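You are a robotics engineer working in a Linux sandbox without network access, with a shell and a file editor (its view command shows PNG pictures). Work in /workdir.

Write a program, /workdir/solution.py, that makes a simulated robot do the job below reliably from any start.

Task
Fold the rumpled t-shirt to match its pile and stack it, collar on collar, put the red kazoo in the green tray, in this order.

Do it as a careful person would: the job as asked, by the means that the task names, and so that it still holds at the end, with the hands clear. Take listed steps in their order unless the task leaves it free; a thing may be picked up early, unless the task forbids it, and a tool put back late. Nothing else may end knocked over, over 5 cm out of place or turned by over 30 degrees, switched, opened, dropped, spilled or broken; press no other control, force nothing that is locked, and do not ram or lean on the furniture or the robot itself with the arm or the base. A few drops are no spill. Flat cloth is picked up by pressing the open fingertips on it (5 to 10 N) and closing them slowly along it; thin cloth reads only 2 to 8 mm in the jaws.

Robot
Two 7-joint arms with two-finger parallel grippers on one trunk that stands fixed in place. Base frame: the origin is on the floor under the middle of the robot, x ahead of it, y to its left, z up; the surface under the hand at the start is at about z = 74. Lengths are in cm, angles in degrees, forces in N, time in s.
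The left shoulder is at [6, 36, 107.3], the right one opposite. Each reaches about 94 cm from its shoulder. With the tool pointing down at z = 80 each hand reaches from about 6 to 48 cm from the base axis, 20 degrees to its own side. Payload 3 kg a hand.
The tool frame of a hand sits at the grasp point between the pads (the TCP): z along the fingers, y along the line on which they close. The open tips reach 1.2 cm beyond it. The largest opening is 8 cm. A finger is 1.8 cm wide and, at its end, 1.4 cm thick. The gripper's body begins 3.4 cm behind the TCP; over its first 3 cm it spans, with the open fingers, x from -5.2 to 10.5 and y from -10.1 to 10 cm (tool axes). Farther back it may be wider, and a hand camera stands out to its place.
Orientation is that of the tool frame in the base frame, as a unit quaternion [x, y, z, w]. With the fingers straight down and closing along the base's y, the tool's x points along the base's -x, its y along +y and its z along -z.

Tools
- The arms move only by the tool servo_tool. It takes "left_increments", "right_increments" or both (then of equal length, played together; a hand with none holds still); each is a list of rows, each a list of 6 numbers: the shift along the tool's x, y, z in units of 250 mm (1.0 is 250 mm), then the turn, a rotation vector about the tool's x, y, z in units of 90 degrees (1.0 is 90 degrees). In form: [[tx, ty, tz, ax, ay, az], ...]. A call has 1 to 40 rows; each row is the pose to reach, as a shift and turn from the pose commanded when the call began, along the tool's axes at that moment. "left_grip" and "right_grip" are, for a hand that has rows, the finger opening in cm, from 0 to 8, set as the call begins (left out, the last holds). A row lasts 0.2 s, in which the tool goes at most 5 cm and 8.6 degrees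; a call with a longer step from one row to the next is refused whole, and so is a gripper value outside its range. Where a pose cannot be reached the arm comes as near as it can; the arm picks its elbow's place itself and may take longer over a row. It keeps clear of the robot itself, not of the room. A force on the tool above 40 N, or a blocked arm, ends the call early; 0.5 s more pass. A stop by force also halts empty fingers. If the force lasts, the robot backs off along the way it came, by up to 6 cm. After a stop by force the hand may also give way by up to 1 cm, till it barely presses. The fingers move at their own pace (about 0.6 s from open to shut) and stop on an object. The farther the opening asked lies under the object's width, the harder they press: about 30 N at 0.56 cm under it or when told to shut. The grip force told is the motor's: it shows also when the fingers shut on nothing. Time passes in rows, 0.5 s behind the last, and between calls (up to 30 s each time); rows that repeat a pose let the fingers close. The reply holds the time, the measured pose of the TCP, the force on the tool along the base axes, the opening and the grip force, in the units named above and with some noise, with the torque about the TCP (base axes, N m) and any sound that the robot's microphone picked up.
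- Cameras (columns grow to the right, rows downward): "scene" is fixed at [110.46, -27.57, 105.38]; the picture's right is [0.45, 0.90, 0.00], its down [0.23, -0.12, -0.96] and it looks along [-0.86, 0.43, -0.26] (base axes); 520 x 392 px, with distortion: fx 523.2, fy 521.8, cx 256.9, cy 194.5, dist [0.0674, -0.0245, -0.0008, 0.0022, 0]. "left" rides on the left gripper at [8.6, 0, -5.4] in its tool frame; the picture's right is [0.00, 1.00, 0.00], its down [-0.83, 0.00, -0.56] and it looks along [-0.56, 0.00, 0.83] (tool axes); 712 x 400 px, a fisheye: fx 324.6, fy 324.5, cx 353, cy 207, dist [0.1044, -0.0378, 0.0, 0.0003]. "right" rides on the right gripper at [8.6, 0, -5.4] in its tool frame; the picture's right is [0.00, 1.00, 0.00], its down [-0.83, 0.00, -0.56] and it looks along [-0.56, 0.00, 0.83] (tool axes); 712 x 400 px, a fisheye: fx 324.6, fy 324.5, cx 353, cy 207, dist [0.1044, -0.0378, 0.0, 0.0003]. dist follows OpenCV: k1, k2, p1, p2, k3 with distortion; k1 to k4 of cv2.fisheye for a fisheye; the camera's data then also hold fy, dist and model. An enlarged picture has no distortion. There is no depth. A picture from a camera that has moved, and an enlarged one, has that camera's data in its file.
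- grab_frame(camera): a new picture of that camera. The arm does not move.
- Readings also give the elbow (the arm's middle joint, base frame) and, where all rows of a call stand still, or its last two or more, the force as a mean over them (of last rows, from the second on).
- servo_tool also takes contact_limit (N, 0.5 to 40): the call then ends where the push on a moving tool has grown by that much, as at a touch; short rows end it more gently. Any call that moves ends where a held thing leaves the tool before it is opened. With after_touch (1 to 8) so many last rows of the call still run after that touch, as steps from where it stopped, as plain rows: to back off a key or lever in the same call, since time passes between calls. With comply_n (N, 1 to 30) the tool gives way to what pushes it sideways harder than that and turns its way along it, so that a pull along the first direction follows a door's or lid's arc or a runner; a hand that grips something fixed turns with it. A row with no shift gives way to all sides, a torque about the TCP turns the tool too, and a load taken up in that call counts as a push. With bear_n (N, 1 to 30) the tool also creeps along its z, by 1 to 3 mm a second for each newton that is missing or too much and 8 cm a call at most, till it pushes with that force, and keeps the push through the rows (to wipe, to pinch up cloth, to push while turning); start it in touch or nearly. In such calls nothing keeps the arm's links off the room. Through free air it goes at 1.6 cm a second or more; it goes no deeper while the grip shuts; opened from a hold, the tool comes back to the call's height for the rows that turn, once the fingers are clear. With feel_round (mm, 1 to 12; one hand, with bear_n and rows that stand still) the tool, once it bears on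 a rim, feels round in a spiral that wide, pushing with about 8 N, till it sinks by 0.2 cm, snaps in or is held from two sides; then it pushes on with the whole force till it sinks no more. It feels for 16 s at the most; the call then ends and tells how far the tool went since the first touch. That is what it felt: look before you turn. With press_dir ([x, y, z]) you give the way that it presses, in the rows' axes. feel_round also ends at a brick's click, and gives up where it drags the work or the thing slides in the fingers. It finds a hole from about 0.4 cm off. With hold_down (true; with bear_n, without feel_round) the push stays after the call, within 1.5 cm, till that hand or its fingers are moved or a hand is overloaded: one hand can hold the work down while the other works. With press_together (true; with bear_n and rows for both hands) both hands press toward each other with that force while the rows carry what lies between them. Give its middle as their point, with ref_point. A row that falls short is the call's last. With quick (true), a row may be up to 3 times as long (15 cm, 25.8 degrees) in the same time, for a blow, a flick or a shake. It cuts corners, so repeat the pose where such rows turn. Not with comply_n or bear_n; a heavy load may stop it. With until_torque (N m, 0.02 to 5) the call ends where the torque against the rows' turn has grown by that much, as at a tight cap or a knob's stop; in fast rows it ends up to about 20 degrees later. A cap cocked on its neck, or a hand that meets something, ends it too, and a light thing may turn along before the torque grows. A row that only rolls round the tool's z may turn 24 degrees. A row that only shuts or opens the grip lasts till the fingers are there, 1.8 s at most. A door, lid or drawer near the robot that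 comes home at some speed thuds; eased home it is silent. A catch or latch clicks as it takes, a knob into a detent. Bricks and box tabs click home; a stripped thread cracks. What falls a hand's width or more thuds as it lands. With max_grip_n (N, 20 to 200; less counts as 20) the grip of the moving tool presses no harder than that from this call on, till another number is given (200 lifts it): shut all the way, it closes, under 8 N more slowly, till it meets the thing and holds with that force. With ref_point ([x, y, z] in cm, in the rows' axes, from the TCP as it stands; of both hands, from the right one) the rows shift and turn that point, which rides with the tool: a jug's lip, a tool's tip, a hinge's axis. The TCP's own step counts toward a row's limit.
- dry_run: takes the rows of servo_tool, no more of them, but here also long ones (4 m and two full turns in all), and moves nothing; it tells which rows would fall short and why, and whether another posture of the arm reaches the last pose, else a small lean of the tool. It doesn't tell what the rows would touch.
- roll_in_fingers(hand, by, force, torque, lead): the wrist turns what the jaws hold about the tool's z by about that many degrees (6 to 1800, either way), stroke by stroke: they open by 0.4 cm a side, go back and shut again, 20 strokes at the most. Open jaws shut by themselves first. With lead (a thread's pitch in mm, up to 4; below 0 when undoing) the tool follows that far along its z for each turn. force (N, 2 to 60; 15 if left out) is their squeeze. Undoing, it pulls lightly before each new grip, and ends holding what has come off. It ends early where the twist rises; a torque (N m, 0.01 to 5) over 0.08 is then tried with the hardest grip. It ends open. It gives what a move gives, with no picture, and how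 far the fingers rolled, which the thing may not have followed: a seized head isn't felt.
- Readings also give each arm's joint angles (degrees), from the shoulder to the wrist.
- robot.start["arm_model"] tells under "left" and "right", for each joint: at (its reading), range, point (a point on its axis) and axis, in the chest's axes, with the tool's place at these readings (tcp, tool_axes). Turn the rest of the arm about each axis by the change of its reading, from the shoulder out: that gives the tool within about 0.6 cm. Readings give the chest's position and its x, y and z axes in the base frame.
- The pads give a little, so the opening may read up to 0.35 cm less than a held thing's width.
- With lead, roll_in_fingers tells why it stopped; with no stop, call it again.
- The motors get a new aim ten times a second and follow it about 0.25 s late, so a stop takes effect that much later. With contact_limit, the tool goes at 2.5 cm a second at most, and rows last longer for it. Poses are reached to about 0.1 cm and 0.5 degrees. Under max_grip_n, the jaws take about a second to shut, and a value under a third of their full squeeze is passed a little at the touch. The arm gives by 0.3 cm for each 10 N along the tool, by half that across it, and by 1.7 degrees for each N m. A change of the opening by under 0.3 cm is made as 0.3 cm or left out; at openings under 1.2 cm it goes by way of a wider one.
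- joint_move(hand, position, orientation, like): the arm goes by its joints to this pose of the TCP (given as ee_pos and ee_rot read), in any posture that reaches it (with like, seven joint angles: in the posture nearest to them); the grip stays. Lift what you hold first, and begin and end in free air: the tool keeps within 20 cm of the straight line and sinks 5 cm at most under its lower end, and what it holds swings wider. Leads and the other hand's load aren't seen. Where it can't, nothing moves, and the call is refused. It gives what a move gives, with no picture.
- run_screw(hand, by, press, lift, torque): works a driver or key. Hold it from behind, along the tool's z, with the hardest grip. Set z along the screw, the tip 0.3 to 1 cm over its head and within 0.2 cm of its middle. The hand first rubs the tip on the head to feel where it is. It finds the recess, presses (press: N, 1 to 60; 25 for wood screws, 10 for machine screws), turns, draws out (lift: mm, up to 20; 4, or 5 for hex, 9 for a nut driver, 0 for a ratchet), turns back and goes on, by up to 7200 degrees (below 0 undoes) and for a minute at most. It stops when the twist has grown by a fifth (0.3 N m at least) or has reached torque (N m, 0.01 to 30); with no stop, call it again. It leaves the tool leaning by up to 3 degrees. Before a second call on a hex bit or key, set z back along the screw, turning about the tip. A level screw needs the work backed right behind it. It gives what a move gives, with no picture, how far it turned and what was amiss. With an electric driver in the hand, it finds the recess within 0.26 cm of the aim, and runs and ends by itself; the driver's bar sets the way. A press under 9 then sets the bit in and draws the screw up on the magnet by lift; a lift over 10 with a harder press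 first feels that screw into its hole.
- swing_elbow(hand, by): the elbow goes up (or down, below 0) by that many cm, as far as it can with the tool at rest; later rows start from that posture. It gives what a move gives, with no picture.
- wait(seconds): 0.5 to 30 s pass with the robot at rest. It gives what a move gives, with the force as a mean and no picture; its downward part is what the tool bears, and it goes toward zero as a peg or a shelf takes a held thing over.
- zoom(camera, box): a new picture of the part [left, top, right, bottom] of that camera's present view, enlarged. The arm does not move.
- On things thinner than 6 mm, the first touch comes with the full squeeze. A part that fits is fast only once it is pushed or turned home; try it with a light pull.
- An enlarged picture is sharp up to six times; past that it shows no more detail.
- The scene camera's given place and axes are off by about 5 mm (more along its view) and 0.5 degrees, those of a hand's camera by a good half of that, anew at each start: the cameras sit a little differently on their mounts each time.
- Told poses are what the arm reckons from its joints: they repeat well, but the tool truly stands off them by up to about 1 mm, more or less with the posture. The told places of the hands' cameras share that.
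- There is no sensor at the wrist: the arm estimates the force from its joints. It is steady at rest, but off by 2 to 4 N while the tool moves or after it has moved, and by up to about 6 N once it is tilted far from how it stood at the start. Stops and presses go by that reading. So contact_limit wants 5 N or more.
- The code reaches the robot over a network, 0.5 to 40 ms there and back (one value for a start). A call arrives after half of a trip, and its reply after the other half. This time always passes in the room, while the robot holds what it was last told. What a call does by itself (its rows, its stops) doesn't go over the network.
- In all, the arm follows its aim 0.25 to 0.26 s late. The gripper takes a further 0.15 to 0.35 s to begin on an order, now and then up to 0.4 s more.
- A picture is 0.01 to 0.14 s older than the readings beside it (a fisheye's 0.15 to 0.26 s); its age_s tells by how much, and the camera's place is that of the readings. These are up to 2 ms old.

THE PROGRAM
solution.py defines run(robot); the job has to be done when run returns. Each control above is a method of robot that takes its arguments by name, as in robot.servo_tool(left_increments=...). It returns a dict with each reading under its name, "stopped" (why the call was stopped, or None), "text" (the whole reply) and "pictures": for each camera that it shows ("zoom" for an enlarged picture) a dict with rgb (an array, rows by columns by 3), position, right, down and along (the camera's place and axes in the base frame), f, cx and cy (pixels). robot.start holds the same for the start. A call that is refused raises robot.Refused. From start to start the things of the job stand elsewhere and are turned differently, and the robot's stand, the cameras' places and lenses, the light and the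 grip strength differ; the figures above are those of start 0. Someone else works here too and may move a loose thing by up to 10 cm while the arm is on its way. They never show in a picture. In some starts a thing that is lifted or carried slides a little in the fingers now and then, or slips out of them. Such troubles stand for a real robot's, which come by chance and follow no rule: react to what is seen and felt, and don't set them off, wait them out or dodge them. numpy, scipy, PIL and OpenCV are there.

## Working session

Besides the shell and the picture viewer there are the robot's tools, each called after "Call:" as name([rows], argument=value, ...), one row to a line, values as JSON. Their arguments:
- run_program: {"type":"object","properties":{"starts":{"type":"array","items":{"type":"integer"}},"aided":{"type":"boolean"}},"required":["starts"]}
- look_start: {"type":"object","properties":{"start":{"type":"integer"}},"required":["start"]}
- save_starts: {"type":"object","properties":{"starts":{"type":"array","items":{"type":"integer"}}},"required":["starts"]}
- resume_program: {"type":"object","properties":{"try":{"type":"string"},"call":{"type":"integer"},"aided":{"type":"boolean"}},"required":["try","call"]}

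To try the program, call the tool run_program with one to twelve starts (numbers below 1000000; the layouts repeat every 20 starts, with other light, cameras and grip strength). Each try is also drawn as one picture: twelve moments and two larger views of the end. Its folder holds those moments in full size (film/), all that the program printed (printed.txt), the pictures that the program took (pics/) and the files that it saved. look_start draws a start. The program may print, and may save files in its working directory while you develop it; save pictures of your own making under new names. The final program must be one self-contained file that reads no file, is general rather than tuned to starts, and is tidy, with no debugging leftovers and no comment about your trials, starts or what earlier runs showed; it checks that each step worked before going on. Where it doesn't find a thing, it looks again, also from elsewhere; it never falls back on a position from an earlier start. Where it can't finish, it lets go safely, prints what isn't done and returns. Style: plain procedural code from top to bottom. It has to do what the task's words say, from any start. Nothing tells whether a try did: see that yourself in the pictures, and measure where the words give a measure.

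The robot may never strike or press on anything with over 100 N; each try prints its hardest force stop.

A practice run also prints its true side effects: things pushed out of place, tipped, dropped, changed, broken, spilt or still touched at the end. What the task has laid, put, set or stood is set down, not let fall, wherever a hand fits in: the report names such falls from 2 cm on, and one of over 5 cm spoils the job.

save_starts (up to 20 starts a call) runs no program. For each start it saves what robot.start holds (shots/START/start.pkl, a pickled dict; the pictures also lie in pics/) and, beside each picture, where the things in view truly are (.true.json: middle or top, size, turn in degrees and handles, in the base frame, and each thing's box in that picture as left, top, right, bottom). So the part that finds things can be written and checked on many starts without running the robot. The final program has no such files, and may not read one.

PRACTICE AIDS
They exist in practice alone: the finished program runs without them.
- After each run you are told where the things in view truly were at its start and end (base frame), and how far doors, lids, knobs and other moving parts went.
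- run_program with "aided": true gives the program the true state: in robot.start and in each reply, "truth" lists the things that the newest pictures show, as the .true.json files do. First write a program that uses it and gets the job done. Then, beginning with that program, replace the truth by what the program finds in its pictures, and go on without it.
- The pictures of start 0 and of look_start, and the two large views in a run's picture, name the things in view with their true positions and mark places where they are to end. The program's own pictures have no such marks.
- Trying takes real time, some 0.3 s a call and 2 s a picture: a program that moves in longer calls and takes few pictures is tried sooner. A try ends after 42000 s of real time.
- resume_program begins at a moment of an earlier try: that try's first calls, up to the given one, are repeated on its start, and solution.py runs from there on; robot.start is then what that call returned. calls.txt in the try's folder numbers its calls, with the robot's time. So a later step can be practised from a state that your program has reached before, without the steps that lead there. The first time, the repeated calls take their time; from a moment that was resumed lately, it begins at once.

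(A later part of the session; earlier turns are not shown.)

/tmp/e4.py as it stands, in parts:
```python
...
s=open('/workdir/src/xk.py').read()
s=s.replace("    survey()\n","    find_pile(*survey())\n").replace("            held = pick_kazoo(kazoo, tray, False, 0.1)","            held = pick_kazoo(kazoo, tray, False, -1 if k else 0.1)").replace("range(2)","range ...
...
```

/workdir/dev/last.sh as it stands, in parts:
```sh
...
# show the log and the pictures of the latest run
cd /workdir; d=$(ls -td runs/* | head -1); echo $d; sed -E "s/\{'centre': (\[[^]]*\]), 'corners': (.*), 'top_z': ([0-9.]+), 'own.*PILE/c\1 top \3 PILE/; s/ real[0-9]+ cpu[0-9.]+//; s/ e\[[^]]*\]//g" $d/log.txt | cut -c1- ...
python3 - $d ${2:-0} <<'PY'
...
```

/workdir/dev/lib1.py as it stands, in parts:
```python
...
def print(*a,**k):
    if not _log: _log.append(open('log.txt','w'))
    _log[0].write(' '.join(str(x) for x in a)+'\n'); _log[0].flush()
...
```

```bash
cd /workdir; grep -nE "fold_in_half|half_fold" runs/021_start49/log.txt | cut -c1-420; cat dev/sheet2.py | head -40
```

```text
63:[57] t142.8 n0 real7 cpu0.0 see_shirt<see_strip<fold_in_half   
64:[58] PIC see_shirt<see_strip<fold_in_half cpu 0.0 {'centre': [52.9, -2.6, 74.9], 'corners': [[54.2, 18.1, 75.1], [38.1, 16.3, 74.9], [53.7, -23.3, 74.2], [66.2, -18.2, 74.6]], 'top_z': 77.8, 'own_corners': [[44.6, 17.3, 74.5], [54.3, 16.9, 75.1], [52.5, -13.6, 76.2], [58.4, -12.0, 75.7]], 'lies_open': 0.49, 'neck': [59.0, -21.1, 74.2]} PILE []
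67:[60] t147.1 n12 real39 cpu0.0 pinch<shift_strip<fold_in_half l[52.7,18.6,75.5] e[-0.0,0.0,0.2] F[0.4,-1.8,4.6] g2.98/0.0 J[-5,32,20,133,-33,19,61] E[29,35,130] r[49.8,-17.8,75.8] e[0.2,-0.0,0.4] F[-3.8,-0.9,12.6] g3.04/0.0 J[16,36,6,117,-2,58,5] E[30,-28,128]  
69:[62] t156.9 n16 real184 cpu0.0 shift_strip<fold_in_half<fold_and_stack l[67.7,3.7,76.6] e[-0.1,0.0,0.0] F[-2.2,1.5,2.5] g0.15/39.2 J[-1,58,36,87,-42,48,-14] E[36,32,118] r[31.4,1.0,76.6] e[0.1,-0.2,0.0] F[-1.0,-0.2,1.3] g0.25/38.9 J[20,28,34,141,78,12,36] E[24,-25,132]  
70:[63] t158.8 n4 real67 cpu0.0 let_go<shift_strip<fold_in_half l[69.5,4.6,81.6] e[-0.0,0.0,0.0] F[0.0,0.0,-1.1] g3.04/0.0 J[-4,56,39,85,-40,54,-17] E[36,33,120] r[29.6,0.1,81.6] e[0.0,-0.2,0.0] F[0.1,0.2,-1.4] g2.94/0.0 J[18,16,36,148,75,18,44] E[19,-27,136]  
72:[65] PIC see_shirt<see_strip<fold_in_half cpu 0.0 {'centre': [45.3, 0.6, 74.9], 'corners': [[55.1, 21.1, 74.8], [26.8, -4.8, 74.2], [33.9, -16.1, 74.8], [67.7, 4.8, 75.4]], 'top_z': 77.8, 'own_corners': [[59.1, 16.1, 74.5], [65.2, 5.6, 74.3], [36.1, -2.2, 76.3], [38.4, -7.6, 75.7]], 'lies_open': 0.5, 'neck': [29.9, -9.5, 74.2]} PILE []
75:[67] t166.3 n14 real41 cpu0.0 pinch<shift_strip<fold_in_half l[64.2,7.1,75.5] e[0.0,0.1,0.2] F[-0.9,0.5,4.9] g3.01/0.1 J[-6,53,35,99,-44,42,-1] E[36,34,121] r[28.7,-2.5,75.6] e[0.1,-0.1,0.3] F[-1.7,0.1,10.5] g3.01/0.1 J[36,23,12,150,-36,8,-44] E[21,-23,133]  
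77:[69] t173.6 n4 real47 cpu0.0 shift_strip<fold_in_half<fold_and_stack l[66.4,3.8,76.6] e[0.0,0.1,0.0] F[-1.3,-0.7,-0.6] g0.28/9.2 J[-3,57,37,90,-43,47,-12] E[36,32,119] r[29.7,0.8,76.6] e[0.1,-0.2,-0.0] F[-0.2,0.2,0.7] g0.34/6.4 J[36,24,16,145,-28,14,-38] E[21,-23,133]  
78:[70] t179.8 n4 real125 cpu0.0 let_go<shift_strip<fold_in_half l[68.1,4.6,81.6] e[-0.0,0.1,0.0] F[-0.5,-0.8,-1.7] g2.98/0.0 J[-4,53,39,89,-40,52,-15] E[36,33,121] r[27.9,-0.1,81.6] e[0.0,-0.2,-0.0] F[0.6,0.4,-0.2] g3.04/0.0 J[29,13,26,151,-19,18,-44] E[17,-26,136]  
80:[72] PIC see_shirt<see_strip<fold_in_half cpu 0.0 {'centre': [45.6, 1.5, 74.9], 'corners': [[58.5, 20.7, 74.8], [27.0, -1.4, 74.4], [32.1, -13.6, 74.8], [68.7, 2.2, 75.4]], 'top_z': 77.5, 'own_corners': [[61.7, 15.0, 74.5], [66.2, 3.7, 74.2], [36.0, -0.2, 76.3], [37.6, -5.8, 75.7]], 'lies_open': 0.51, 'neck': [29.1, -6.4, 74.2]} PILE []
83:[74] t185.5 n5 real6 cpu0.0 fold_in_half<fold_and_stack l[28.7,14.2,96.1] e[0.0,-0.0,0.1] F[0.4,0.3,-0.2] g4.99/0.0 J[2,-41,40,167,48,57,-86] E[-10,31,135] r[33.7,-26.0,96.0] e[0.2,-0.1,-0.0] F[-0.2,1.5,0.1] g4.99/0.1 J[17,-35,-6,170,18,50,-90] E[-5,-40,138]  
84:[75] t188.0 n9 real28 cpu0.0 pinch<fold_in_half<fold_and_stack l[28.8,1.2,75.9] e[0.1,-0.0,0.5] F[-1.3,-0.5,14.9] g4.99/0.1 J[16,32,40,155,30,-18,-71] E[26,25,131] r[33.6,-13.1,75.6] e[0.1,-0.2,0.2] F[-1.0,-0.7,7.9] g4.96/0.0 J[47,20,-1,150,106,13,-150] E[19,-23,134]  
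85:[76] t194.7 n3 real228 cpu0.0 nip<pinch<fold_in_half l[28.7,1.2,77.0] e[-0.0,-0.1,0.1] F[0.0,-2.0,0.2] g0.37/11.1 J[16,29,41,156,31,-15,-70] E[25,25,132] r[33.6,-13.0,76.8] e[0.1,-0.1,-0.1] F[0.7,2.0,-1.6] g0.43/39.2 J[46,18,0,152,102,13,-145] E[18,-23,135]  
86:[77] t198.9 n18 real210 cpu0.0 fold_in_half<fold_and_stack l[57.6,15.9,77.5] e[-0.0,0.1,0.1] F[-0.4,0.0,-0.1] g0.37/11.0 J[-10,35,28,128,7,16,-84] E[30,37,129] r[67.0,4.2,77.4] e[0.0,-0.0,0.0] F[-0.8,-0.2,1.4] g0.43/39.0 J[40,53,-10,85,40,38,-87] E[30,-18,120]  
87:[78] t205.4 n6 real210 cpu0.0 let_go<fold_in_half<fold_and_stack l[62.0,18.3,82.4] e[-0.0,0.1,0.0] F[0.4,-0.2,-0.8] g3.47/0.1 J[-14,32,29,122,7,26,-85] E[29,38,130] r[71.4,6.6,82.4] e[0.0,-0.1,-0.1] F[1.7,2.3,-1.0] g3.53/0.1 J[39,57,-12,71,34,48,-80] E[31,-18,118]  
88:[79] t206.6 n3 real15 cpu0.0 fold_in_half<fold_and_stack l[62.0,31.3,96.1] e[-0.0,0.0,0.1] F[-0.9,-2.1,-2.2] g3.47/0.0 J[-30,12,32,123,16,47,-100] E[20,39,137] r[71.4,-6.3,96.0] e[-0.0,0.1,0.0] F[1.2,-0.2,0.2] g3.53/0.1 J[36,34,-18,90,33,55,-88] E[27,-24,129]  
154:[139] PIC see_shirt<see_strip<fold_in_half cpu 0.0 {'centre': [51.6, -3.0, 74.8], 'corners': [[53.3, 19.2, 75.4], [36.4, 15.0, 74.9], [50.3, -22.8, 75.0], [66.3, -17.6, 75.7]], 'top_z': 77.1, 'own_corners': [[41.2, 17.7, 74.9], [48.0, 17.5, 75.4], [53.1, -15.6, 75.4], [56.9, -12.2, 75.8]], 'lies_open': 0.51, 'neck': [57.1, -21.4, 74.2]} PILE []
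157:[141] t360.8 n12 real29 cpu0.0 pinch<shift_strip<fold_in_half l[50.6,18.9,75.6] e[-0.0,-0.0,0.4] F[-3.4,0.7,6.0] g2.94/0.0 J[-12,32,26,136,-42,19,70] E[29,37,130] r[48.4,-17.5,75.9] e[-0.1,-0.1,0.5] F[-1.5,-0.6,10.4] g2.98/0.0 J[21,34,2,120,1,56,3] E[29,-27,129]  
159:[143] t370.6 n16 real92 cpu0.1 shift_strip<fold_in_half<fold_and_stack l[67.7,3.7,76.7] e[-0.0,-0.0,0.1] F[-0.4,1.1,0.5] g0.28/38.8 J[-5,62,42,86,-48,52,-12] E[37,33,117] r[31.4,1.2,76.6] e[-0.0,-0.1,0.0] F[-0.1,0.3,-1.3] g0.34/10.2 J[26,27,28,141,79,16,37] E[23,-24,132]  
160:[144] t376.9 n4 real142 cpu0.0 let_go<shift_strip<fold_in_half l[69.4,4.6,81.8] e[-0.1,0.0,0.2] F[1.2,0.1,0.9] g2.98/0.1 J[-7,58,43,85,-44,56,-15] E[36,34,119] r[29.6,0.4,81.7] e[-0.0,-0.0,0.1] F[-1.4,1.2,-0.1] g3.04/0.0 J[25,15,30,148,76,20,45] E[18,-26,136]  
162:[146] PIC see_shirt<see_strip<fold_in_half cpu 0.0 {'centre': [46.2, -0.8, 74.7], 'corners': [[60.8, 17.7, 74.2], [26.3, -5.0, 74.5], [34.2, -17.7, 75.6], [68.9, 1.7, 75.8]], 'top_z': 77.2, 'own_corners': [[64.6, 12.3, 75.2], [66.4, 6.6, 75.4], [34.7, -4.5, 75.7], [38.0, -7.3, 75.8]], 'lies_open': 0.53, 'neck': [29.4, -9.4, 74.2]} PILE []
165:[148] t385.5 n13 real33 cpu0.0 pinch<shift_strip<fold_in_half l[67.0,3.3,75.7] e[-0.0,-0.1,0.4] F[-1.4,0.4,4.8] g2.98/0.1 J[-5,62,42,87,-49,50,-8] E[37,33,117] r[28.8,-1.6,75.7] e[-0.0,0.0,0.4] F[1.0,-1.4,8.4] g2.98/0.1 J[39,23,11,149,-30,9,-39] E[20,-22,133]  
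167:[150] t392.8 n4 real32 cpu0.0 shift_strip<fold_in_half<fold_and_stack l[67.7,3.7,76.7] e[-0.0,-0.0,0.1] F[-1.9,-0.6,-1.4] g0.31/8.4 J[-6,62,42,86,-48,52,-12] E[37,34,117] r[29.4,0.2,76.6] e[-0.0,-0.0,0.0] F[-1.2,0.3,-1.0] g0.25/4.4 J[37,23,15,147,-27,13,-39] E[20,-22,133]  
168:[151] t394.6 n4 real28 cpu0.0 let_go<shift_strip<fold_in_half l[69.6,4.6,81.7] e[0.0,0.1,0.1] F[-0.5,0.6,-2.1] g3.01/0.0 J[-7,58,44,84,-45,56,-15] E[36,34,119] r[27.7,-0.7,81.7] e[0.1,-0.1,0.1] F[-0.2,1.1,-1.4] g3.04/0.0 J[30,12,25,153,-17,18,-45] E[16,-26,137]  
170:[153] PIC see_shirt<see_strip<fold_in_half cpu 0.0 {'centre': [46.7, 0.5, 74.7], 'corners': [[62.0, 18.5, 74.2], [26.3, -2.5, 74.2], [33.7, -15.7, 75.3], [70.5, 2.9, 74.5]], 'top_z': 77.0, 'own_corners': [[65.4, 12.6, 75.1], [67.5, 7.5, 75.5], [35.9, -2.6, 76.0], [38.2, -5.7, 75.8]], 'lies_open': 0.54, 'neck': [29.1, -7.3, 74.2]} PILE []
173:[155] t401.1 n5 real10 cpu0.0 fold_in_half<fold_and_stack l[28.6,14.1,96.2] e[0.1,0.1,0.2] F[0.5,-0.6,-2.0] g4.99/0.0 J[-4,-46,46,166,53,62,-89] E[-12,29,134] r[34.2,-27.2,96.1] e[-0.0,0.0,0.1] F[-0.2,2.5,-1.6] g4.99/0.1 J[20,-36,-12,170,13,48,-88] E[-5,-42,137]  
174:[156] t403.9 n9 real25 cpu0.0 pinch<fold_in_half<fold_and_stack l[28.6,1.2,75.9] e[0.1,0.1,0.5] F[-2.8,-0.4,10.0] g4.99/0.1 J[-62,-37,130,146,109,32,-118] E[1,13,129] r[34.2,-14.2,75.6] e[-0.0,0.0,0.3] F[-1.0,0.1,8.2] g4.99/0.1 J[53,20,-8,151,104,16,-148] E[18,-22,134]  
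175:[157] t407.8 n3 real82 cpu0.0 nip<pinch<fold_in_half l[28.4,1.0,77.1] e[-0.1,0.0,0.3] F[1.8,1.0,-2.3] g0.34/38.9 J[-61,-34,128,147,106,32,-116] E[1,14,131] r[34.1,-14.3,77.0] e[-0.2,-0.1,0.1] F[1.2,2.3,-1.2] g0.4/39.0 J[52,17,-8,153,100,15,-143] E[17,-23,135]  
176:[158] t410.2 n18 real83 cpu0.0 fold_in_half<fold_and_stack l[33.5,3.3,82.0] e[-25.9,-11.6,4.6] F[0.4,-2.2,-1.3] g0.34/39.3 J[-42,-68,100,150,106,70,-106] E[-11,10,118] r[40.8,-11.3,83.5] e[-27.0,-12.3,6.1] F[-0.1,0.1,-1.9] g0.4/38.6 J[52,9,-14,151,61,18,-109] E[15,-27,137] ['left hand out of reach, approached as far as the arm can: row 4 (row 4: the arm would meet the other arm; short by 1.7 cm and 0.0 degrees)']
177:[159] t412.3 n4 real83 cpu0.0 let_go<put_down<fold_in_half l[33.4,3.3,86.9] e[-0.1,-0.0,-0.1] F[0.6,-1.3,-0.4] g4.99/0.0 J[-37,-67,91,151,99,73,-103] E[-12,12,119] r[40.8,-11.3,88.5] e[0.0,0.0,0.0] F[-0.2,1.1,-2.8] g4.96/0.1 J[53,-1,-17,155,42,21,-92] E[12,-32,139]  
178:[160] t413.6 n3 real5 cpu0.0 fold_in_half<fold_and_stack l[33.3,16.3,95.9] e[-0.2,-0.1,-0.1] F[-0.4,-1.8,-0.9] g4.99/0.0 J[-34,-68,65,164,78,82,-112] E[-13,14,122] r[40.9,-24.4,96.0] e[0.1,-0.1,0.0] F[1.2,1.0,-0.3] g4.96/0.1 J[35,-24,-23,162,13,37,-87] E[3,-42,139]  
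181:[162] t418.7 n0 real11 cpu0.0 see_shirt<see_strip<fold_in_half   
182:[163] PIC see_shirt<see_strip<fold_in_half cpu 0.0 {'centre': [45.8, 0.7, 75.0], 'corners': [[61.0, 18.3, 74.2], [28.5, 1.8, 75.7], [35.2, -14.3, 78.1], [68.8, 2.4, 74.5]], 'top_z': 80.0, 'own_corners': [[64.2, 12.3, 75.1], [66.0, 7.2, 75.5], [42.4, -1.3, 77.2], [38.2, -6.1, 76.7]], 'lies_open': 0.5, 'neck': [31.5, -7.9, 74.2]} PILE []
185:[165] t421.4 n5 real7 cpu0.0 fold_in_half<fold_and_stack l[29.7,15.1,96.0] e[-0.0,0.0,0.0] F[1.2,-1.6,-1.7] g4.99/0.1 J[36,-34,0,170,21,42,-69] E[-3,42,138] r[35.4,-26.4,96.0] e[0.1,-0.0,0.0] F[0.9,0.7,0.6] g4.96/0.1 J[30,-36,-22,170,7,43,-84] E[-3,-45,137]  
186:[166] t424.8 n9 real38 cpu0.0 pinch<fold_in_half<fold_and_stack l[29.6,2.0,75.8] e[-0.1,0.0,0.4] F[-1.4,1.9,9.7] g4.99/0.0 J[12,34,44,154,40,-18,-82] E[27,26,130] r[35.4,-13.3,75.6] e[0.1,0.1,0.2] F[0.0,0.7,7.3] g4.96/0.5 J[68,22,-24,150,102,22,-143] E[16,-20,134]  
187:[167] t428.0 n3 real104 cpu0.0 nip<pinch<fold_in_half l[29.6,2.1,76.8] e[-0.1,0.1,-0.0] F[-0.7,-0.1,-1.8] g0.5/38.7 J[12,31,45,155,40,-15,-81] E[25,26,132] r[35.3,-13.3,76.9] e[-0.0,0.0,0.1] F[-0.8,0.9,-2.6] g0.47/39.2 J[68,19,-24,152,98,20,-140] E[16,-21,135]  
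188:[168] t432.3 n18 real123 cpu0.0 fold_in_half<fold_and_stack l[61.0,16.1,77.4] e[-0.0,0.0,0.0] F[0.1,-1.2,0.5] g0.5/38.9 J[-6,37,23,121,11,20,-87] E[31,35,128] r[69.7,2.3,77.4] e[-0.0,0.1,0.0] F[-0.8,1.7,-0.4] g0.47/39.3 J[49,59,-27,79,56,48,-94] E[29,-15,117]  
189:[169] t439.6 n6 real177 cpu0.0 let_go<fold_in_half<fold_and_stack l[65.5,18.4,82.4] e[-0.1,0.0,-0.1] F[0.5,-1.9,0.4] g3.5/0.1 J[-8,35,23,114,9,30,-88] E[30,36,129] r[74.2,4.5,82.5] e[-0.0,0.1,0.1] F[0.4,1.8,-1.7] g3.56/0.1 J[44,63,-28,63,50,57,-86] E[31,-17,115]  
190:[170] t440.9 n3 real5 cpu0.0 fold_in_half<fold_and_stack l[65.6,31.3,96.0] e[-0.0,-0.0,0.0] F[0.4,-1.6,0.0] g3.5/0.1 J[-22,17,24,116,15,49,-99] E[23,39,135] r[74.2,-8.6,96.1] e[0.0,0.1,0.1] F[1.7,2.5,0.0] g3.56/0.0 J[45,43,-37,82,47,64,-95] E[28,-21,126]  
"""usage: sheet2.py run starts [filter] [cols] : top views of every picture, with truth marks"""
import pickle,glob,numpy as np,cv2,sys,os
exec(open('/workdir/src/a_base.py').read())
def grid(ims,cols,out='/workdir/dev/t.png'):
    h=max(i.shape[0] for i in ims); w=max(i.shape[1] for i in ims)
    ims=[np.pad(i,((0,h-i.shape[0]),(0,w-i.shape[1]),(0,0))) for i in ims]
    while len(ims)%cols: ims.append(np.zeros_like(ims[0]))
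    cv2.imwrite(out,np.vstack([np.hstack(ims[k:k+cols]) for k in range(0,len(ims),cols)]))
def top(f,size=256,half=32,z=74.5):
    pic,T,H=pickle.load(open(f,'rb')); T=[t for t in T or [] if t['name']=='orange t-shirt']
    if T: c=np.array(T[0]['centre'][:2]); z=max(z,T[0]['centre'][2])
    else:
        a=np.array(pic['along']); c=(pic['position']+a*(74-pic['position'][2])/a[2])[:2]
    k=size/2/half; g=c+half-np.stack(np.meshgrid(*[np.arange(size)/k]*2,indexing='ij'),-1)
    im=np.clip(from_above(pic,z,g)[...,::-1]*150,0,255).astype(np.uint8).copy()
    if T:
        for n,p in zip('HhSsN',T[0]['own_corners']+[T[0]['neck']]):
            q=((c+half-p[:2])*k)[::-1].astype(int); cv2.putText(im,n,(int(q[0])-4,int(q[1])+4),0,0.35,(255,255,255),1)
    cv2.putText(im,f.split('start')[1].replace('.pkl','')[:22],(3,12),0,0.42,(255,255,0),1)
    return im
if __name__=='__main__':
    run=sys.argv[1]; flt=(sys.argv[3] if len(sys.argv)>3 else 'see_shirt,stack').split(','); cols=int(sys.argv[4]) if len(sys.argv)>4 else 0
    size=int(sys.argv[5]) if len(sys.argv)>5 else 200; half=float(sys.argv[6]) if len(sys.argv)>6 else 32
    rows=[[top(f,size,half) for f in sorted(glob.glob(f'/workdir/runs/{run}_start{s}/p*.pkl')) if any(x in f.split('/')[-1] for x in flt)] for s in sys.argv[2].split(',')]
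    if cols: grid(sum(rows,[]),cols)
    else:
        n=max(map(len,rows)); grid(sum([r+[np.zeros((size,size,3),np.uint8)]*(n-len(r)) for r in rows],[]),n)
```

```bash
cd /workdir; cat > dev/hf.py <<'E'
import re,glob,sys
for run in sys.argv[1].split(','):
  for d in sorted(glob.glob(f'/workdir/runs/{run}_start*'),key=lambda d:int(d.split('start')[1])):
    L=open(d+'/log.txt').read().split('\n')
    for i,l in enumerate(L):
        if re.search(r' pinch<fold_in_half',l) and ' n1 ' not in l:
            f=lambda l:' '.join('%s(%s)%s'%(h,','.join(p.split(',')[:2]),','.join(j.split(',')[:4])) for h,p,j in re.findall(r'([lr])\[([-\d.,]+)\] e.*?J\[([-\d,]+)\]',l))
            g=lambda l:' '.join('%s[%s]'%(h,','.join(j.split(',')[:4])) for h,p,j in re.findall(r'([lr])\[([-\d.,]+)\] e.*?J\[([-\d,]+)\]',l))
            bad=any('out of reach' in x or 'STOP' in x for x in L[i:i+4])
            print(d.split('/')[-1].replace('start',''),g(L[i-1]),'->',f(l),'BAD' if bad else '')
E
python3 dev/hf.py 016,017,021
```

```text
017_23 l[-25,29,37,104] r[-4,44,26,74] -> l(70.2,9.1)-6,55,29,95 r(78.2,-2.8)12,73,22,53 
017_24 l[21,21,24,116] r[-6,27,1,96] -> l(52.9,-23.2)41,57,12,85 r(67.7,-25.8)2,47,5,96 
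017_24 l[-49,-42,72,152] r[-13,36,46,95] -> l(45.2,8.9)-79,-51,125,135 r(59.6,7.8)10,65,36,74 
017_25 l[-8,15,19,120] r[35,40,-29,82] -> l(64.8,9.2)6,45,18,110 r(74.8,-1.4)36,67,-20,62 
017_27 l[3,-14,51,151] r[42,-29,-55,156] -> l(34.0,-13.4)42,37,14,130 r(43.2,-25.6)68,32,-48,147 
017_28 l[0,21,5,108] r[-3,38,24,85] -> l(68.4,13.9)8,46,11,102 r(75.1,0.5)12,67,20,65 
017_30 l[23,22,26,114] r[-42,22,37,110] -> l(50.3,-26.5)42,59,14,82 r(64.1,-27.5)-24,45,30,111 
017_31 l[20,17,31,122] r[-19,15,10,114] -> l(45.5,-25.4)43,54,15,91 r(60.2,-28.9)-9,37,14,116 
017_34 l[29,3,14,138] r[-5,7,5,126] -> l(45.0,-14.5)40,43,12,116 r(58.8,-19.4)4,35,12,123 
017_34 l[56,-26,-14,167] r[40,-42,-43,170] -> l(31.5,-3.7)28,33,33,143 r(36.9,-16.4)94,34,-52,152 
017_35 l[28,-19,-16,159] r[-17,34,51,103] -> l(44.6,13.5)28,26,6,148 r(59.3,9.7)8,64,38,82 
017_37 l[25,26,28,109] r[-1,23,-12,102] -> l(48.9,-29.9)45,64,16,73 r(64.4,-32.5)5,42,-4,106 
017_39 l[-13,-8,64,145] r[36,-17,-47,150] -> l(37.8,-14.9)34,41,18,122 r(46.1,-26.3)45,26,-29,144 
021_42 l[-72,-40,125,103] r[8,18,-37,114] -> l(41.3,-37.6)-90,-78,138,59 r(54.5,-45.2)12,35,-23,124 
021_42 l[-18,27,46,111] r[-3,42,11,72] -> l(63.4,-4.7)8,57,30,91 r(76.2,-11.4)8,66,11,61 
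021_43 l[-5,-30,51,159] r[57,-50,-64,164] -> l(33.5,-5.1)30,32,20,143 r(39.6,-18.0)161,-29,-148,159 BAD
021_43 l[-17,-41,62,158] r[19,-29,-22,165] -> l(33.6,-4.4)-62,-50,125,135 r(39.3,-19.8)46,21,-14,150 BAD
021_44 l[4,-16,51,153] r[44,-30,-55,156] -> l(33.4,-13.0)44,36,11,131 r(42.9,-24.2)66,29,-43,147 
021_46 l[-2,-21,45,156] r[35,-28,-39,161] -> l(36.4,-5.4)27,34,22,140 r(42.1,-19.3)61,26,-31,146 
021_47 l[28,28,21,103] r[3,34,-14,84] -> l(55.3,-27.4)45,67,12,65 r(70.1,-30.0)10,51,-9,87 BAD
021_49 l[2,-41,40,167] r[17,-35,-6,170] -> l(28.8,1.2)16,32,40,155 r(33.6,-13.1)47,20,-1,150 
021_49 l[-4,-46,46,166] r[20,-36,-12,170] -> l(28.6,1.2)-62,-37,130,146 r(34.2,-14.2)53,20,-8,151 BAD
021_49 l[36,-34,0,170] r[30,-36,-22,170] -> l(29.6,2.0)12,34,44,154 r(35.4,-13.3)68,22,-24,150 
021_50 l[-18,-19,67,148] r[27,-22,-36,156] -> l(36.4,-12.2)32,39,20,128 r(43.9,-24.6)45,24,-24,147 
021_52 l[-8,-18,64,150] r[28,-19,-39,152] -> l(34.5,-13.8)-76,-46,143,120 r(43.4,-26.5)40,23,-23,147 
021_53 l[-5,-7,59,145] r[30,-22,-47,154] -> l(35.2,-17.3)39,41,17,121 r(43.5,-29.8)50,26,-36,148 
021_54 l[26,-27,20,166] r[48,-44,-51,168] -> l(31.5,-3.2)27,32,32,145 r(37.5,-16.2)162,-30,-137,161 
021_55 l[-2,-19,66,150] r[45,-57,-69,159] -> l(28.7,-18.2)48,39,12,123 r(37.8,-29.1)123,-33,-139,160 
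021_59 l[-8,-13,56,148] r[27,-22,-38,156] -> l(37.3,-11.8)32,38,20,128 r(44.2,-25.5)43,24,-24,146 
```

```bash
cd /workdir; grep -E "out of reach|STOP|REFUSED" runs/017_start*/log.txt runs/021_start*/log.txt | grep -v DRY | grep -v kazoo | sed -E 's/runs\///; s/\/log.txt//; s/real[0-9]+ cpu[0-9.]+//; s/ F\[[^]]*\]//g; s/ e\[[^]]*\]//g; s/ E\[[^]]*\]//g; s/approached as far as the arm can//; s/\(the readings are.*//' | grep -v "lay_out.*contact" | cut -c1-330 | grep -v "lay_out<.*STOP" | head -70
```

```text
017_start23:[17] t36.0 n18  lay_out<hang_and_spread<spread l[34.0,24.2,110.0] g0.4/6.7 J[19,-47,3,155,3,72,-70] r[34.0,-23.4,110.0] g0.26/26.6 J[14,-47,9,155,7,72,-62] ["stopped in row 16 (left hand): the force on the tool changed by as much as was asked; the commanded pose now lies on the row's line, as far along as the tool go
017_start23:[42] t100.2 n10  lay_out<spread<fold_and_stack l[81.9,20.0,124.3] g0.4/26.4 J[0,28,17,66,-10,61,-74] r[81.9,-16.2,124.2] g0.43/6.9 J[10,28,7,65,-4,58,-73] ["stopped in row 10 (right hand): the force on the tool changed by as much as was asked; the commanded pose now lies on the row's line, as far along as the tool go
017_start24:[17] t38.6 n18  lay_out<hang_and_spread<spread l[32.1,17.1,110.0] g0.41/20.7 J[20,-44,14,153,10,71,-64] r[32.1,-27.6,110.0] g0.48/20.9 J[16,-54,2,159,2,75,-82] ["stopped in row 12 (right hand): the force on the tool changed by as much as was asked; the commanded pose now lies on the row's line, as far along as the to
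017_start24:[27] t65.6 n8  lay_out<spread<fold_and_stack l[78.3,13.0,124.4] g0.37/21.1 J[6,26,17,67,-9,64,-61] r[83.7,-23.7,124.3] g0.37/7.2 J[16,28,-11,64,6,58,-92] ["stopped in row 8 (right hand): the force on the tool changed by as much as was asked; the commanded pose now lies on the row's line, as far along as the tool got"
017_start24:[36] t91.1 n8  lay_out<spread<fold_and_stack l[26.8,4.3,124.4] g0.41/21.0 J[24,-36,23,124,13,89,-38] r[31.6,-31.3,124.4] g0.41/20.4 J[34,-55,-13,136,-11,98,-73] ["stopped in row 8 (right hand): the force on the tool changed by as much as was asked; the commanded pose now lies on the row's line, as far along as the to
017_start24:[83] t189.9 n18  take_off_pile<fold_and_stack r[49.3,-49.0,81.4] g4.96/0.1 J[-1,16,-14,146,12,19,-54] ["stopped in row 10 (right hand): the force on the tool changed by as much as was asked; the commanded pose now lies on the row's line, as far along as the tool got"] STOP
017_start24:[101] t233.9 n14  lay_out<hang_and_spread<spread l[31.9,15.0,110.0] g0.52/20.5 J[-14,-57,42,149,35,81,-84] r[32.0,-27.9,109.9] g0.37/21.1 J[7,-54,8,159,7,76,-78] ["stopped in row 6 (right hand): the force on the tool changed by as much as was asked; the commanded pose now lies on the row's line, as far along as the t
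017_start25:[17] t35.6 n24  lay_out<hang_and_spread<spread l[32.3,15.0,110.0] g0.55/30.5 J[21,-41,15,151,10,70,-61] r[32.3,-22.8,110.0] g0.38/43.8 J[7,-51,16,156,13,74,-68] ["stopped in row 11 (left hand): the force on the tool changed by as much as was asked; the commanded pose now lies on the row's line, as far along as the to
017_start25:[32] t69.1 n14  lay_out<hang_and_spread<spread l[31.9,15.4,110.1] g0.57/43.7 J[17,-44,18,152,14,71,-64] r[31.9,-31.2,110.0] g0.22/43.8 J[-6,-58,13,160,12,78,-95] ["stopped in row 11 (right hand): the force on the tool changed by as much as was asked; the commanded pose now lies on the row's line, as far along as the 
017_start25:[53] t121.8 n9  lay_out<spread<fold_and_stack l[73.0,15.1,124.2] g0.29/43.8 J[10,23,10,65,-4,82,-55] r[83.2,-20.3,124.3] g0.38/43.9 J[17,28,-8,66,5,56,-97] ["stopped in row 9 (left hand): the force on the tool changed by as much as was asked; the commanded pose now lies on the row's line, as far along as the tool got
017_start25:[88] t207.3 n13  lay_out<hang_and_spread<spread l[32.2,15.6,110.0] g0.25/44.0 J[21,-42,14,151,10,70,-62] r[32.1,-31.6,110.0] g0.34/44.2 J[30,-58,-16,159,-14,78,-79] ["stopped in row 10 (left hand): the force on the tool changed by as much as was asked; the commanded pose now lies on the row's line, as far along as th
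017_start25:[98] t235.8 n16  lay_out<spread<fold_and_stack l[72.9,15.6,124.3] g0.29/15.7 J[8,23,12,66,-5,82,-55] r[83.3,-20.3,124.3] g0.27/44.6 J[30,30,-27,65,17,57,-102] ["stopped in row 16 (left hand): the force on the tool changed by as much as was asked; the commanded pose now lies on the row's line, as far along as the tool
017_start25:[108] t263.0 n8  lay_out<spread<fold_and_stack l[26.6,5.9,124.4] g0.36/44.2 J[31,-36,17,126,10,89,-37] r[31.6,-30.0,124.3] g0.43/14.3 J[37,-54,-13,136,-11,97,-70] ["stopped in row 8 (left hand): the force on the tool changed by as much as was asked; the commanded pose now lies on the row's line, as far along as the t
017_start25:[117] t288.3 n13  lay_out<spread<fold_and_stack l[73.0,15.1,124.2] g0.34/43.6 J[2,24,21,65,-9,82,-53] r[83.3,-20.3,124.3] g0.34/43.8 J[24,28,-18,66,11,56,-100] ["stopped in row 13 (right hand): the force on the tool changed by as much as was asked; the commanded pose now lies on the row's line, as far along as the to
017_start27:[17] t35.8 n17  lay_out<hang_and_spread<spread l[32.4,8.2,110.0] g0.51/29.6 J[22,-33,22,144,13,68,-54] r[32.4,-32.8,110.0] g0.21/30.6 J[6,-56,1,160,1,76,-84] ["stopped in row 8 (left hand): the force on the tool changed by as much as was asked; the commanded pose now lies on the row's line, as far along as the tool g
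017_start27:[26] t62.4 n8  lay_out<spread<fold_and_stack l[78.8,4.4,124.4] g0.38/10.2 J[14,29,14,65,-9,55,-63] r[78.8,-31.6,124.3] g0.32/29.6 J[10,24,-9,66,4,74,-88] ["stopped in row 8 (left hand): the force on the tool changed by as much as was asked; the commanded pose now lies on the row's line, as far along as the tool got"]
017_start27:[77] t184.9 n12  lay_out<hang_and_spread<spread l[32.6,10.6,110.1] g0.4/29.8 J[-7,-47,42,144,30,76,-73] r[32.4,-35.1,109.9] g0.21/29.7 J[1,-56,1,160,0,76,-82] ["stopped in row 7 (left hand): the force on the tool changed by as much as was asked; the commanded pose now lies on the row's line, as far along as the tool 
017_start27:[87] t211.8 n8  lay_out<spread<fold_and_stack l[78.7,4.9,124.4] g0.36/30.4 J[-122,-38,123,64,40,62,-83] r[78.7,-32.2,124.2] g0.26/29.8 J[2,23,2,66,-1,74,-87] ["stopped in row 8 (left hand): the force on the tool changed by as much as was asked; the commanded pose now lies on the row's line, as far along as the tool g
017_start27:[97] t235.3 n8  lay_out<spread<fold_and_stack l[78.8,5.0,124.4] g0.13/29.8 J[-12,40,59,64,-42,62,-50] r[78.9,-32.3,124.4] g0.23/29.7 J[-14,25,24,66,-11,73,-82] ["stopped in row 8 (left hand): the force on the tool changed by as much as was asked; the commanded pose now lies on the row's line, as far along as the tool
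017_start27:[134] t321.3 n14  lay_out<spread<fold_and_stack l[25.8,-9.4,124.6] g0.26/30.4 J[2,-22,53,105,17,88,-22] r[33.7,-37.0,124.3] g0.49/30.1 J[7,-50,-6,136,-4,95,-103] ["stopped in row 6 (left hand): the force on the tool changed by as much as was asked; the commanded pose now lies on the row's line, as far along as the to
017_start28:[17] t32.4 n14  lay_out<hang_and_spread<spread l[32.0,16.7,110.0] g0.32/43.9 J[23,-44,12,153,9,70,-62] r[32.0,-29.8,109.9] g0.35/43.8 J[11,-56,2,160,2,76,-80] ["stopped in row 11 (right hand): the force on the tool changed by as much as was asked; the commanded pose now lies on the row's line, as far along as the too
017_start30:[18] t41.4 n11  lay_out<hang_and_spread<spread l[32.0,16.0,110.0] g0.36/16.8 J[26,-42,10,152,7,70,-59] r[32.0,-34.8,110.0] g0.29/5.4 J[1,-57,1,160,1,77,-92] ["stopped in row 11 (left hand): the force on the tool changed by as much as was asked; the commanded pose now lies on the row's line, as far along as the tool g
017_start30:[28] t67.9 n12  lay_out<spread<fold_and_stack l[79.9,7.6,124.3] g0.31/38.7 J[13,28,11,65,-7,56,-66] r[79.9,-29.2,124.4] g0.38/12.5 J[8,24,-4,66,2,70,-86] ["stopped in row 12 (left hand): the force on the tool changed by as much as was asked; the commanded pose now lies on the row's line, as far along as the tool got"
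017_start30:[37] t91.2 n8  lay_out<spread<fold_and_stack l[24.9,-5.1,124.2] g0.42/39.0 J[29,-22,29,114,11,86,-10] r[40.0,-39.1,124.2] g0.31/39.1 J[25,-42,-20,129,-13,91,-104] ["stopped in row 8 (right hand): the force on the tool changed by as much as was asked; the commanded pose now lies on the row's line, as far along as the 
017_start30:[86] t197.5 n18  lay_out<hang_and_spread<spread l[31.9,12.7,110.1] g0.29/10.8 J[-16,-57,46,146,37,82,-82] r[32.2,-31.8,110.2] g0.48/39.2 J[-10,-58,15,159,13,78,-107] ["stopped in row 12 (left hand): the force on the tool changed by as much as was asked; the commanded pose now lies on the row's line, as far along as t
017_start30:[102] t234.2 n14  lay_out<hang_and_spread<spread l[32.1,15.0,109.9] g0.41/38.7 J[-22,-62,46,148,40,86,-89] r[32.0,-33.8,110.0] g0.42/39.2 J[-18,-60,18,160,16,80,-108] ["stopped in row 12 (right hand): the force on the tool changed by as much as was asked; the commanded pose now lies on the row's line, as far along as
017_start30:[112] t260.1 n9  lay_out<spread<fold_and_stack l[73.1,15.2,124.4] g0.34/39.0 J[-118,-48,94,63,54,95,-78] r[82.9,-19.1,124.5] g0.39/38.7 J[-8,30,30,66,-19,57,-86] ["stopped in row 9 (right hand): the force on the tool changed by as much as was asked; the commanded pose now lies on the row's line, as far along as the t
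017_start30:[125] t294.6 n10  lay_out<spread<fold_and_stack l[26.6,8.1,124.3] g0.41/12.1 J[-80,46,150,127,-21,94,-35] r[31.7,-29.3,124.3] g0.42/9.0 J[10,-52,2,137,2,95,-86] ["stopped in row 10 (left hand): the force on the tool changed by as much as was asked; the commanded pose now lies on the row's line, as far along as the to
017_start30:[135] t323.8 n8  lay_out<spread<fold_and_stack l[26.5,6.8,124.4] g0.42/38.9 J[-80,43,151,126,-20,93,-6] r[31.6,-28.2,124.4] g0.41/9.5 J[12,-52,3,136,2,95,-84] ["stopped in row 7 (left hand): the force on the tool changed by as much as was asked; the commanded pose now lies on the row's line, as far along as the tool 
017_start31:[18] t35.2 n20  lay_out<hang_and_spread<spread l[31.6,16.4,109.9] g0.4/26.5 J[24,-44,11,153,8,70,-60] r[31.6,-26.8,110.0] g0.5/27.1 J[10,-55,8,159,7,76,-78] ["stopped in row 13 (left hand): the force on the tool changed by as much as was asked; the commanded pose now lies on the row's line, as far along as the tool g
017_start31:[38] t80.7 n8  lay_out<spread<fold_and_stack l[26.7,3.6,124.3] g0.34/27.0 J[26,-34,23,123,12,89,-38] r[31.8,-32.3,124.4] g0.34/27.2 J[4,-53,2,137,2,96,-92] ["stopped in row 8 (left hand): the force on the tool changed by as much as was asked; the commanded pose now lies on the row's line, as far along as the tool got
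017_start32:[17] t35.2 n19  lay_out<hang_and_spread<spread l[31.6,15.8,109.9] g0.53/24.6 J[23,-43,13,152,9,71,-60] r[31.6,-26.3,110.0] g0.32/24.8 J[12,-54,8,158,6,76,-73] ["stopped in row 11 (left hand): the force on the tool changed by as much as was asked; the commanded pose now lies on the row's line, as far along as the tool
017_start32:[32] t74.9 n12  lay_out<hang_and_spread<spread l[32.0,17.5,110.1] g0.53/24.9 J[18,-45,15,153,11,71,-64] r[32.0,-30.6,110.0] g0.17/24.9 J[3,-56,7,160,6,76,-87] ["stopped in row 10 (right hand): the force on the tool changed by as much as was asked; the commanded pose now lies on the row's line, as far along as the too
017_start32:[49] t110.6 n16  lay_out<hang_and_spread<spread l[31.9,14.8,109.9] g0.38/25.1 J[15,-43,21,151,15,71,-65] r[32.0,-28.0,110.0] g0.38/6.9 J[10,-54,6,159,5,76,-83] ["stopped in row 9 (right hand): the force on the tool changed by as much as was asked; the commanded pose now lies on the row's line, as far along as the too
017_start32:[64] t152.7 n16  lay_out<hang_and_spread<spread l[32.2,13.8,110.0] g0.63/9.3 J[10,-43,26,149,19,72,-66] r[32.1,-27.1,110.0] g0.42/4.9 J[16,-54,2,159,2,75,-74] ["stopped in row 7 (right hand): the force on the tool changed by as much as was asked; the commanded pose now lies on the row's line, as far along as the tool
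017_start32:[84] t208.4 n8  lay_out<spread<fold_and_stack l[78.4,17.2,124.4] g0.38/5.0 J[-5,27,28,66,-14,69,-61] r[83.6,-19.8,124.2] g0.38/25.5 J[24,29,-17,66,10,55,-91] ["stopped in row 8 (right hand): the force on the tool changed by as much as was asked; the commanded pose now lies on the row's line, as far along as the tool 
017_start32:[99] t244.5 n15  lay_out<hang_and_spread<spread l[32.0,15.9,110.1] g0.59/24.8 J[0,-49,31,151,24,75,-74] r[32.0,-29.1,109.8] g0.45/25.3 J[34,-57,-16,159,-14,77,-77] ["stopped in row 10 (left hand): the force on the tool changed by as much as was asked; the commanded pose now lies on the row's line, as far along as the
017_start32:[114] t284.7 n14  lay_out<hang_and_spread<spread l[32.0,16.0,110.0] g0.45/24.7 J[4,-48,28,151,22,74,-72] r[32.0,-29.2,110.0] g0.38/5.1 J[40,-59,-20,159,-18,79,-55] ["stopped in row 9 (right hand): the force on the tool changed by as much as was asked; the commanded pose now lies on the row's line, as far along as the
017_start32:[132] t337.4 n7  lay_out<spread<fold_and_stack l[78.5,16.8,124.4] g0.38/25.1 J[-5,27,30,66,-15,69,-61] r[83.7,-19.5,124.2] g0.38/25.3 J[46,39,-57,64,41,61,-102] ["stopped in row 7 (left hand): the force on the tool changed by as much as was asked; the commanded pose now lies on the row's line, as far along as the too
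017_start34:[19] t40.0 n17  lay_out<hang_and_spread<spread l[30.3,21.8,110.1] g0.45/31.5 J[22,-53,7,158,5,74,-65] r[30.2,-21.1,110.0] g0.36/31.3 J[11,-54,17,157,14,76,-67] ["stopped in row 10 (left hand): the force on the tool changed by as much as was asked; the commanded pose now lies on the row's line, as far along as the too
017_start34:[28] t62.5 n11  lay_out<spread<fold_and_stack l[81.2,12.3,124.1] g0.32/31.0 J[10,28,10,66,-6,56,-78] r[76.1,-24.9,124.2] g0.27/31.2 J[-5,24,20,65,-9,80,-69] ["stopped in row 11 (right hand): the force on the tool changed by as much as was asked; the commanded pose now lies on the row's line, as far along as the tool 
017_start34:[37] t86.7 n9  lay_out<spread<fold_and_stack l[27.0,17.6,124.3] g0.36/30.8 J[17,-52,14,135,11,96,-63] r[26.9,-19.4,124.5] g0.36/30.9 J[15,-54,13,136,11,97,-66] ["stopped in row 9 (left hand): the force on the tool changed by as much as was asked; the commanded pose now lies on the row's line, as far along as the tool
017_start34:[79] t199.4 n19  lay_out<hang_and_spread<spread l[30.1,23.2,109.8] g0.41/10.3 J[-101,70,142,156,-35,89,-25] r[30.2,-22.4,110.0] g0.24/31.2 J[13,-54,14,158,11,76,-81] ["stopped in row 14 (right hand): the force on the tool changed by as much as was asked; the commanded pose now lies on the row's line, as far along as 
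017_start34:[90] t227.9 n11  lay_out<spread<fold_and_stack l[26.8,16.7,124.5] g0.34/31.0 J[44,-48,-1,135,0,94,-47] r[26.9,-18.7,124.4] g0.31/30.8 J[29,-51,6,136,5,95,-57] ["stopped in row 10 (left hand): the force on the tool changed by as much as was asked; the commanded pose now lies on the row's line, as far along as the tool
017_start34:[148] t372.6 n18  take_off_pile<fold_and_stack r[45.7,-36.8,81.6] g4.98/0.0 J[-11,9,8,156,-6,15,-40] ["stopped in row 13 (right hand): the force on the tool changed by as much as was asked; the commanded pose now lies on the row's line, as far along as the tool got"] STOP
017_start35:[22] t46.3 n15  lay_out<hang_and_spread<spread l[31.6,19.2,110.0] g0.41/27.0 J[24,-47,8,155,6,72,-62] r[31.6,-26.9,110.0] g0.23/26.7 J[15,-54,3,159,3,76,-67] ["stopped in row 11 (right hand): the force on the tool changed by as much as was asked; the commanded pose now lies on the row's line, as far along as the tool
017_start35:[82] t176.4 n18  take_off_pile<fold_and_stack r[43.6,-50.7,81.2] g4.96/0.2 J[1,11,-20,155,14,15,-55] ["stopped in row 15 (right hand): the force on the tool changed by as much as was asked; the commanded pose now lies on the row's line, as far along as the tool got"] STOP
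017_start35:[113] t243.4 n19  lay_out<hang_and_spread<spread l[31.7,21.4,109.9] g0.52/27.3 J[52,-52,-19,156,-15,75,-46] r[31.6,-26.1,110.0] g0.35/26.8 J[38,-55,-14,158,-11,76,-52] ["stopped in row 17 (left hand): the force on the tool changed by as much as was asked; the commanded pose now lies on the row's line, as far along as
017_start35:[128] t277.4 n14  lay_out<hang_and_spread<spread l[31.6,19.3,110.0] g0.46/26.3 J[54,-49,-18,154,-14,74,-44] r[31.6,-27.0,110.0] g0.38/26.5 J[40,-57,-17,159,-14,77,-46] ["stopped in row 10 (right hand): the force on the tool changed by as much as was asked; the commanded pose now lies on the row's line, as far along a
017_start35:[138] t303.9 n8  lay_out<spread<fold_and_stack l[78.1,17.4,124.6] g0.38/8.5 J[43,30,-43,65,24,72,-78] r[83.3,-19.6,124.1] g0.38/9.0 J[34,31,-32,65,20,58,-95] ["stopped in row 8 (right hand): the force on the tool changed by as much as was asked; the commanded pose now lies on the row's line, as far along as the tool 
017_start37:[17] t37.8 n20  lay_out<hang_and_spread<spread l[31.6,14.6,110.0] g0.36/43.9 J[22,-42,15,151,10,70,-60] r[31.6,-25.0,110.0] g0.36/43.3 J[10,-54,11,158,9,75,-77] ["stopped in row 9 (left hand): the force on the tool changed by as much as was asked; the commanded pose now lies on the row's line, as far along as the too
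017_start37:[27] t64.0 n9  lay_out<spread<fold_and_stack l[79.5,10.1,124.1] g0.36/16.9 J[10,27,13,66,-7,59,-60] r[84.6,-26.5,124.4] g0.31/44.1 J[5,28,3,66,-1,55,-91] ["stopped in row 9 (right hand): the force on the tool changed by as much as was asked; the commanded pose now lies on the row's line, as far along as the tool got"
017_start37:[37] t90.4 n8  lay_out<spread<fold_and_stack l[27.8,-0.7,124.4] g0.34/43.9 J[28,-26,24,117,11,87,-33] r[32.8,-36.2,124.2] g0.34/44.2 J[5,-52,-3,137,-3,95,-95] ["stopped in row 8 (left hand): the force on the tool changed by as much as was asked; the commanded pose now lies on the row's line, as far along as the tool 
017_start39:[17] t32.4 n16  lay_out<hang_and_spread<spread l[32.1,12.4,110.0] g0.23/20.7 J[22,-39,18,149,12,69,-59] r[32.3,-34.0,110.0] g0.48/21.2 J[3,-56,1,160,1,76,-89] ["stopped in row 12 (right hand): the force on the tool changed by as much as was asked; the commanded pose now lies on the row's line, as far along as the too
017_start39:[27] t60.1 n10  lay_out<spread<fold_and_stack l[24.5,-11.1,124.3] g0.39/21.3 J[32,-12,33,104,6,86,6] r[43.9,-42.5,124.4] g0.39/5.3 J[17,-33,-20,123,-10,88,-121] ["stopped in row 10 (left hand): the force on the tool changed by as much as was asked; the commanded pose now lies on the row's line, as far along as the to
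017_start39:[49] t108.6 n8  lay_out<spread<fold_and_stack l[24.3,-10.9,124.4] g0.35/20.5 J[23,-13,40,104,9,86,4] r[44.2,-42.5,124.4] g0.3/21.4 J[-17,-30,5,123,2,87,-134] ["stopped in row 8 (right hand): the force on the tool changed by as much as was asked; the commanded pose now lies on the row's line, as far along as the tool 
021_start42:[17] t40.5 n24  lay_out<hang_and_spread<spread l[27.7,-6.2,110.0] g0.53/41.2 J[33,-16,28,130,8,64,-33] r[27.6,-43.4,110.0] g0.46/41.1 J[-8,-66,-8,163,-8,82,-93] ["stopped in row 11 (right hand): the force on the tool changed by as much as was asked; the commanded pose now lies on the row's line, as far along as the t
021_start42:[41] t119.4 n8  lay_out<spread<fold_and_stack l[24.2,-30.2,124.3] g0.27/41.2 J[53,24,31,65,-13,87,23] r[44.2,-62.1,124.5] g0.38/15.9 J[54,-51,-56,108,-41,102,-121] ["stopped in row 8 (right hand): the force on the tool changed by as much as was asked; the commanded pose now lies on the row's line, as far along as the
021_start42:[95] t254.3 n12  lay_out<hang_and_spread<spread l[25.5,-3.8,110.0] g0.34/41.4 J[-5,-40,58,133,35,75,-54] r[25.6,-51.6,109.9] g0.42/9.2 J[-26,-60,-10,161,-9,79,-115] ["stopped in row 9 (right hand): the force on the tool changed by as much as was asked; the commanded pose now lies on the row's line, as far along as th
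021_start42:[104] t281.1 n8  lay_out<spread<fold_and_stack l[25.0,-21.5,124.4] g0.27/40.9 J[-47,-34,93,79,34,98,-15] r[40.0,-55.6,124.3] g0.3/40.6 J[18,-38,-34,122,-20,91,-124] ["stopped in row 8 (right hand): the force on the tool changed by as much as was asked; the commanded pose now lies on the row's line, as far along as th
021_start43:[22] t46.4 n12  lay_out<hang_and_spread<spread l[34.1,23.8,110.0] g0.37/24.0 J[15,-47,7,155,6,72,-72] r[34.0,-25.7,110.0] g0.22/24.1 J[6,-49,12,156,9,73,-84] ["stopped in row 11 (right hand): the force on the tool changed by as much as was asked; the commanded pose now lies on the row's line, as far along as the tool
021_start43:[32] t75.5 n10  lay_out<spread<fold_and_stack l[24.4,3.3,124.2] g0.31/23.8 J[17,-40,30,124,18,91,-25] r[39.4,-30.2,124.3] g0.35/5.1 J[16,-39,-4,129,-2,89,-101] ["stopped in row 10 (left hand): the force on the tool changed by as much as was asked; the commanded pose now lies on the row's line, as far along as the too
021_start43:[42] t103.8 n9  lay_out<spread<fold_and_stack l[25.1,2.0,124.4] g0.44/23.9 J[11,-39,34,122,21,92,-27] r[38.8,-28.9,124.2] g0.42/7.5 J[26,-40,-10,130,-6,90,-79] ["stopped in row 7 (left hand): the force on the tool changed by as much as was asked; the commanded pose now lies on the row's line, as far along as the tool
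021_start43:[75] t177.1 n3  nip<pinch<fold_in_half l[33.6,-5.2,75.8] g1.47/0.0 J[30,32,20,143,-11,-8,-33] r[39.6,-18.1,75.5] g2.97/0.1 J[161,-29,-148,159,-17,-8,-64] ['stops so far: 1, the hardest at 40 N', 'stopped in row 1 (right hand): the force on the tool passed its limit at 40 N 
021_start43:[95] t217.0 n19  lay_out<hang_and_spread<spread l[32.6,21.8,110.0] g0.44/24.7 J[-105,60,143,153,-32,83,-30] r[32.7,-24.0,110.1] g0.48/24.3 J[10,-51,12,156,9,74,-89] ['stops so far: 1, the hardest at 40 N', "stopped in row 15 (left hand): the force on the tool changed by as much as was asked; the commanded pose now li
021_start43:[106] t247.8 n8  lay_out<spread<fold_and_stack l[83.0,18.6,124.2] g0.4/23.9 J[5,28,10,66,-6,55,-75] r[82.9,-18.1,124.2] g0.48/24.1 J[7,28,9,66,-5,55,-75] ['stops so far: 1, the hardest at 40 N', "stopped in row 8 (left hand): the force on the tool changed by as much as was asked; the commanded pose now lies on the ro
021_start43:[118] t279.2 n13  lay_out<spread<fold_and_stack l[29.2,20.8,124.5] g0.37/9.3 J[7,-52,15,135,12,96,-80] r[24.5,-11.5,124.5] g0.42/23.5 J[22,-48,19,132,14,94,-61] ['stops so far: 1, the hardest at 40 N', "stopped in row 10 (right hand): the force on the tool changed by as much as was asked; the commanded pose now lies 
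021_start43:[133] t317.4 n12  lay_out<hang_and_spread<spread l[34.0,22.5,110.1] g0.44/24.5 J[5,-48,17,154,13,73,-77] r[34.0,-24.5,110.0] g0.31/24.4 J[17,-48,4,156,3,72,-72] ['stops so far: 1, the hardest at 40 N', "stopped in row 9 (left hand): the force on the tool changed by as much as was asked; the commanded pose now lies on
021_start43:[143] t342.8 n10  lay_out<spread<fold_and_stack l[82.4,16.1,124.4] g0.31/24.0 J[-13,33,42,65,-28,59,-64] r[82.5,-21.0,124.3] g0.29/23.9 J[11,26,0,67,0,58,-79] ['stops so far: 1, the hardest at 40 N', "stopped in row 10 (left hand): the force on the tool changed by as much as was asked; the commanded pose now lies on 
021_start43:[179] t441.4 n10  see_shirt<see_strip l[57.5,19.8,98.8] g8.01/0.1 J[-85,-24,99,125,30,55,-51] r[43.4,-3.2,101.6] g7.94/0.1 J[-12,0,49,126,17,64,50] ['right hand out of reach, : row 5 (row 5: the arm would meet the other arm; short by 6.2 cm and 6.0 degrees)', 'stops so far: 1, the hardest at 40 N'] 
```

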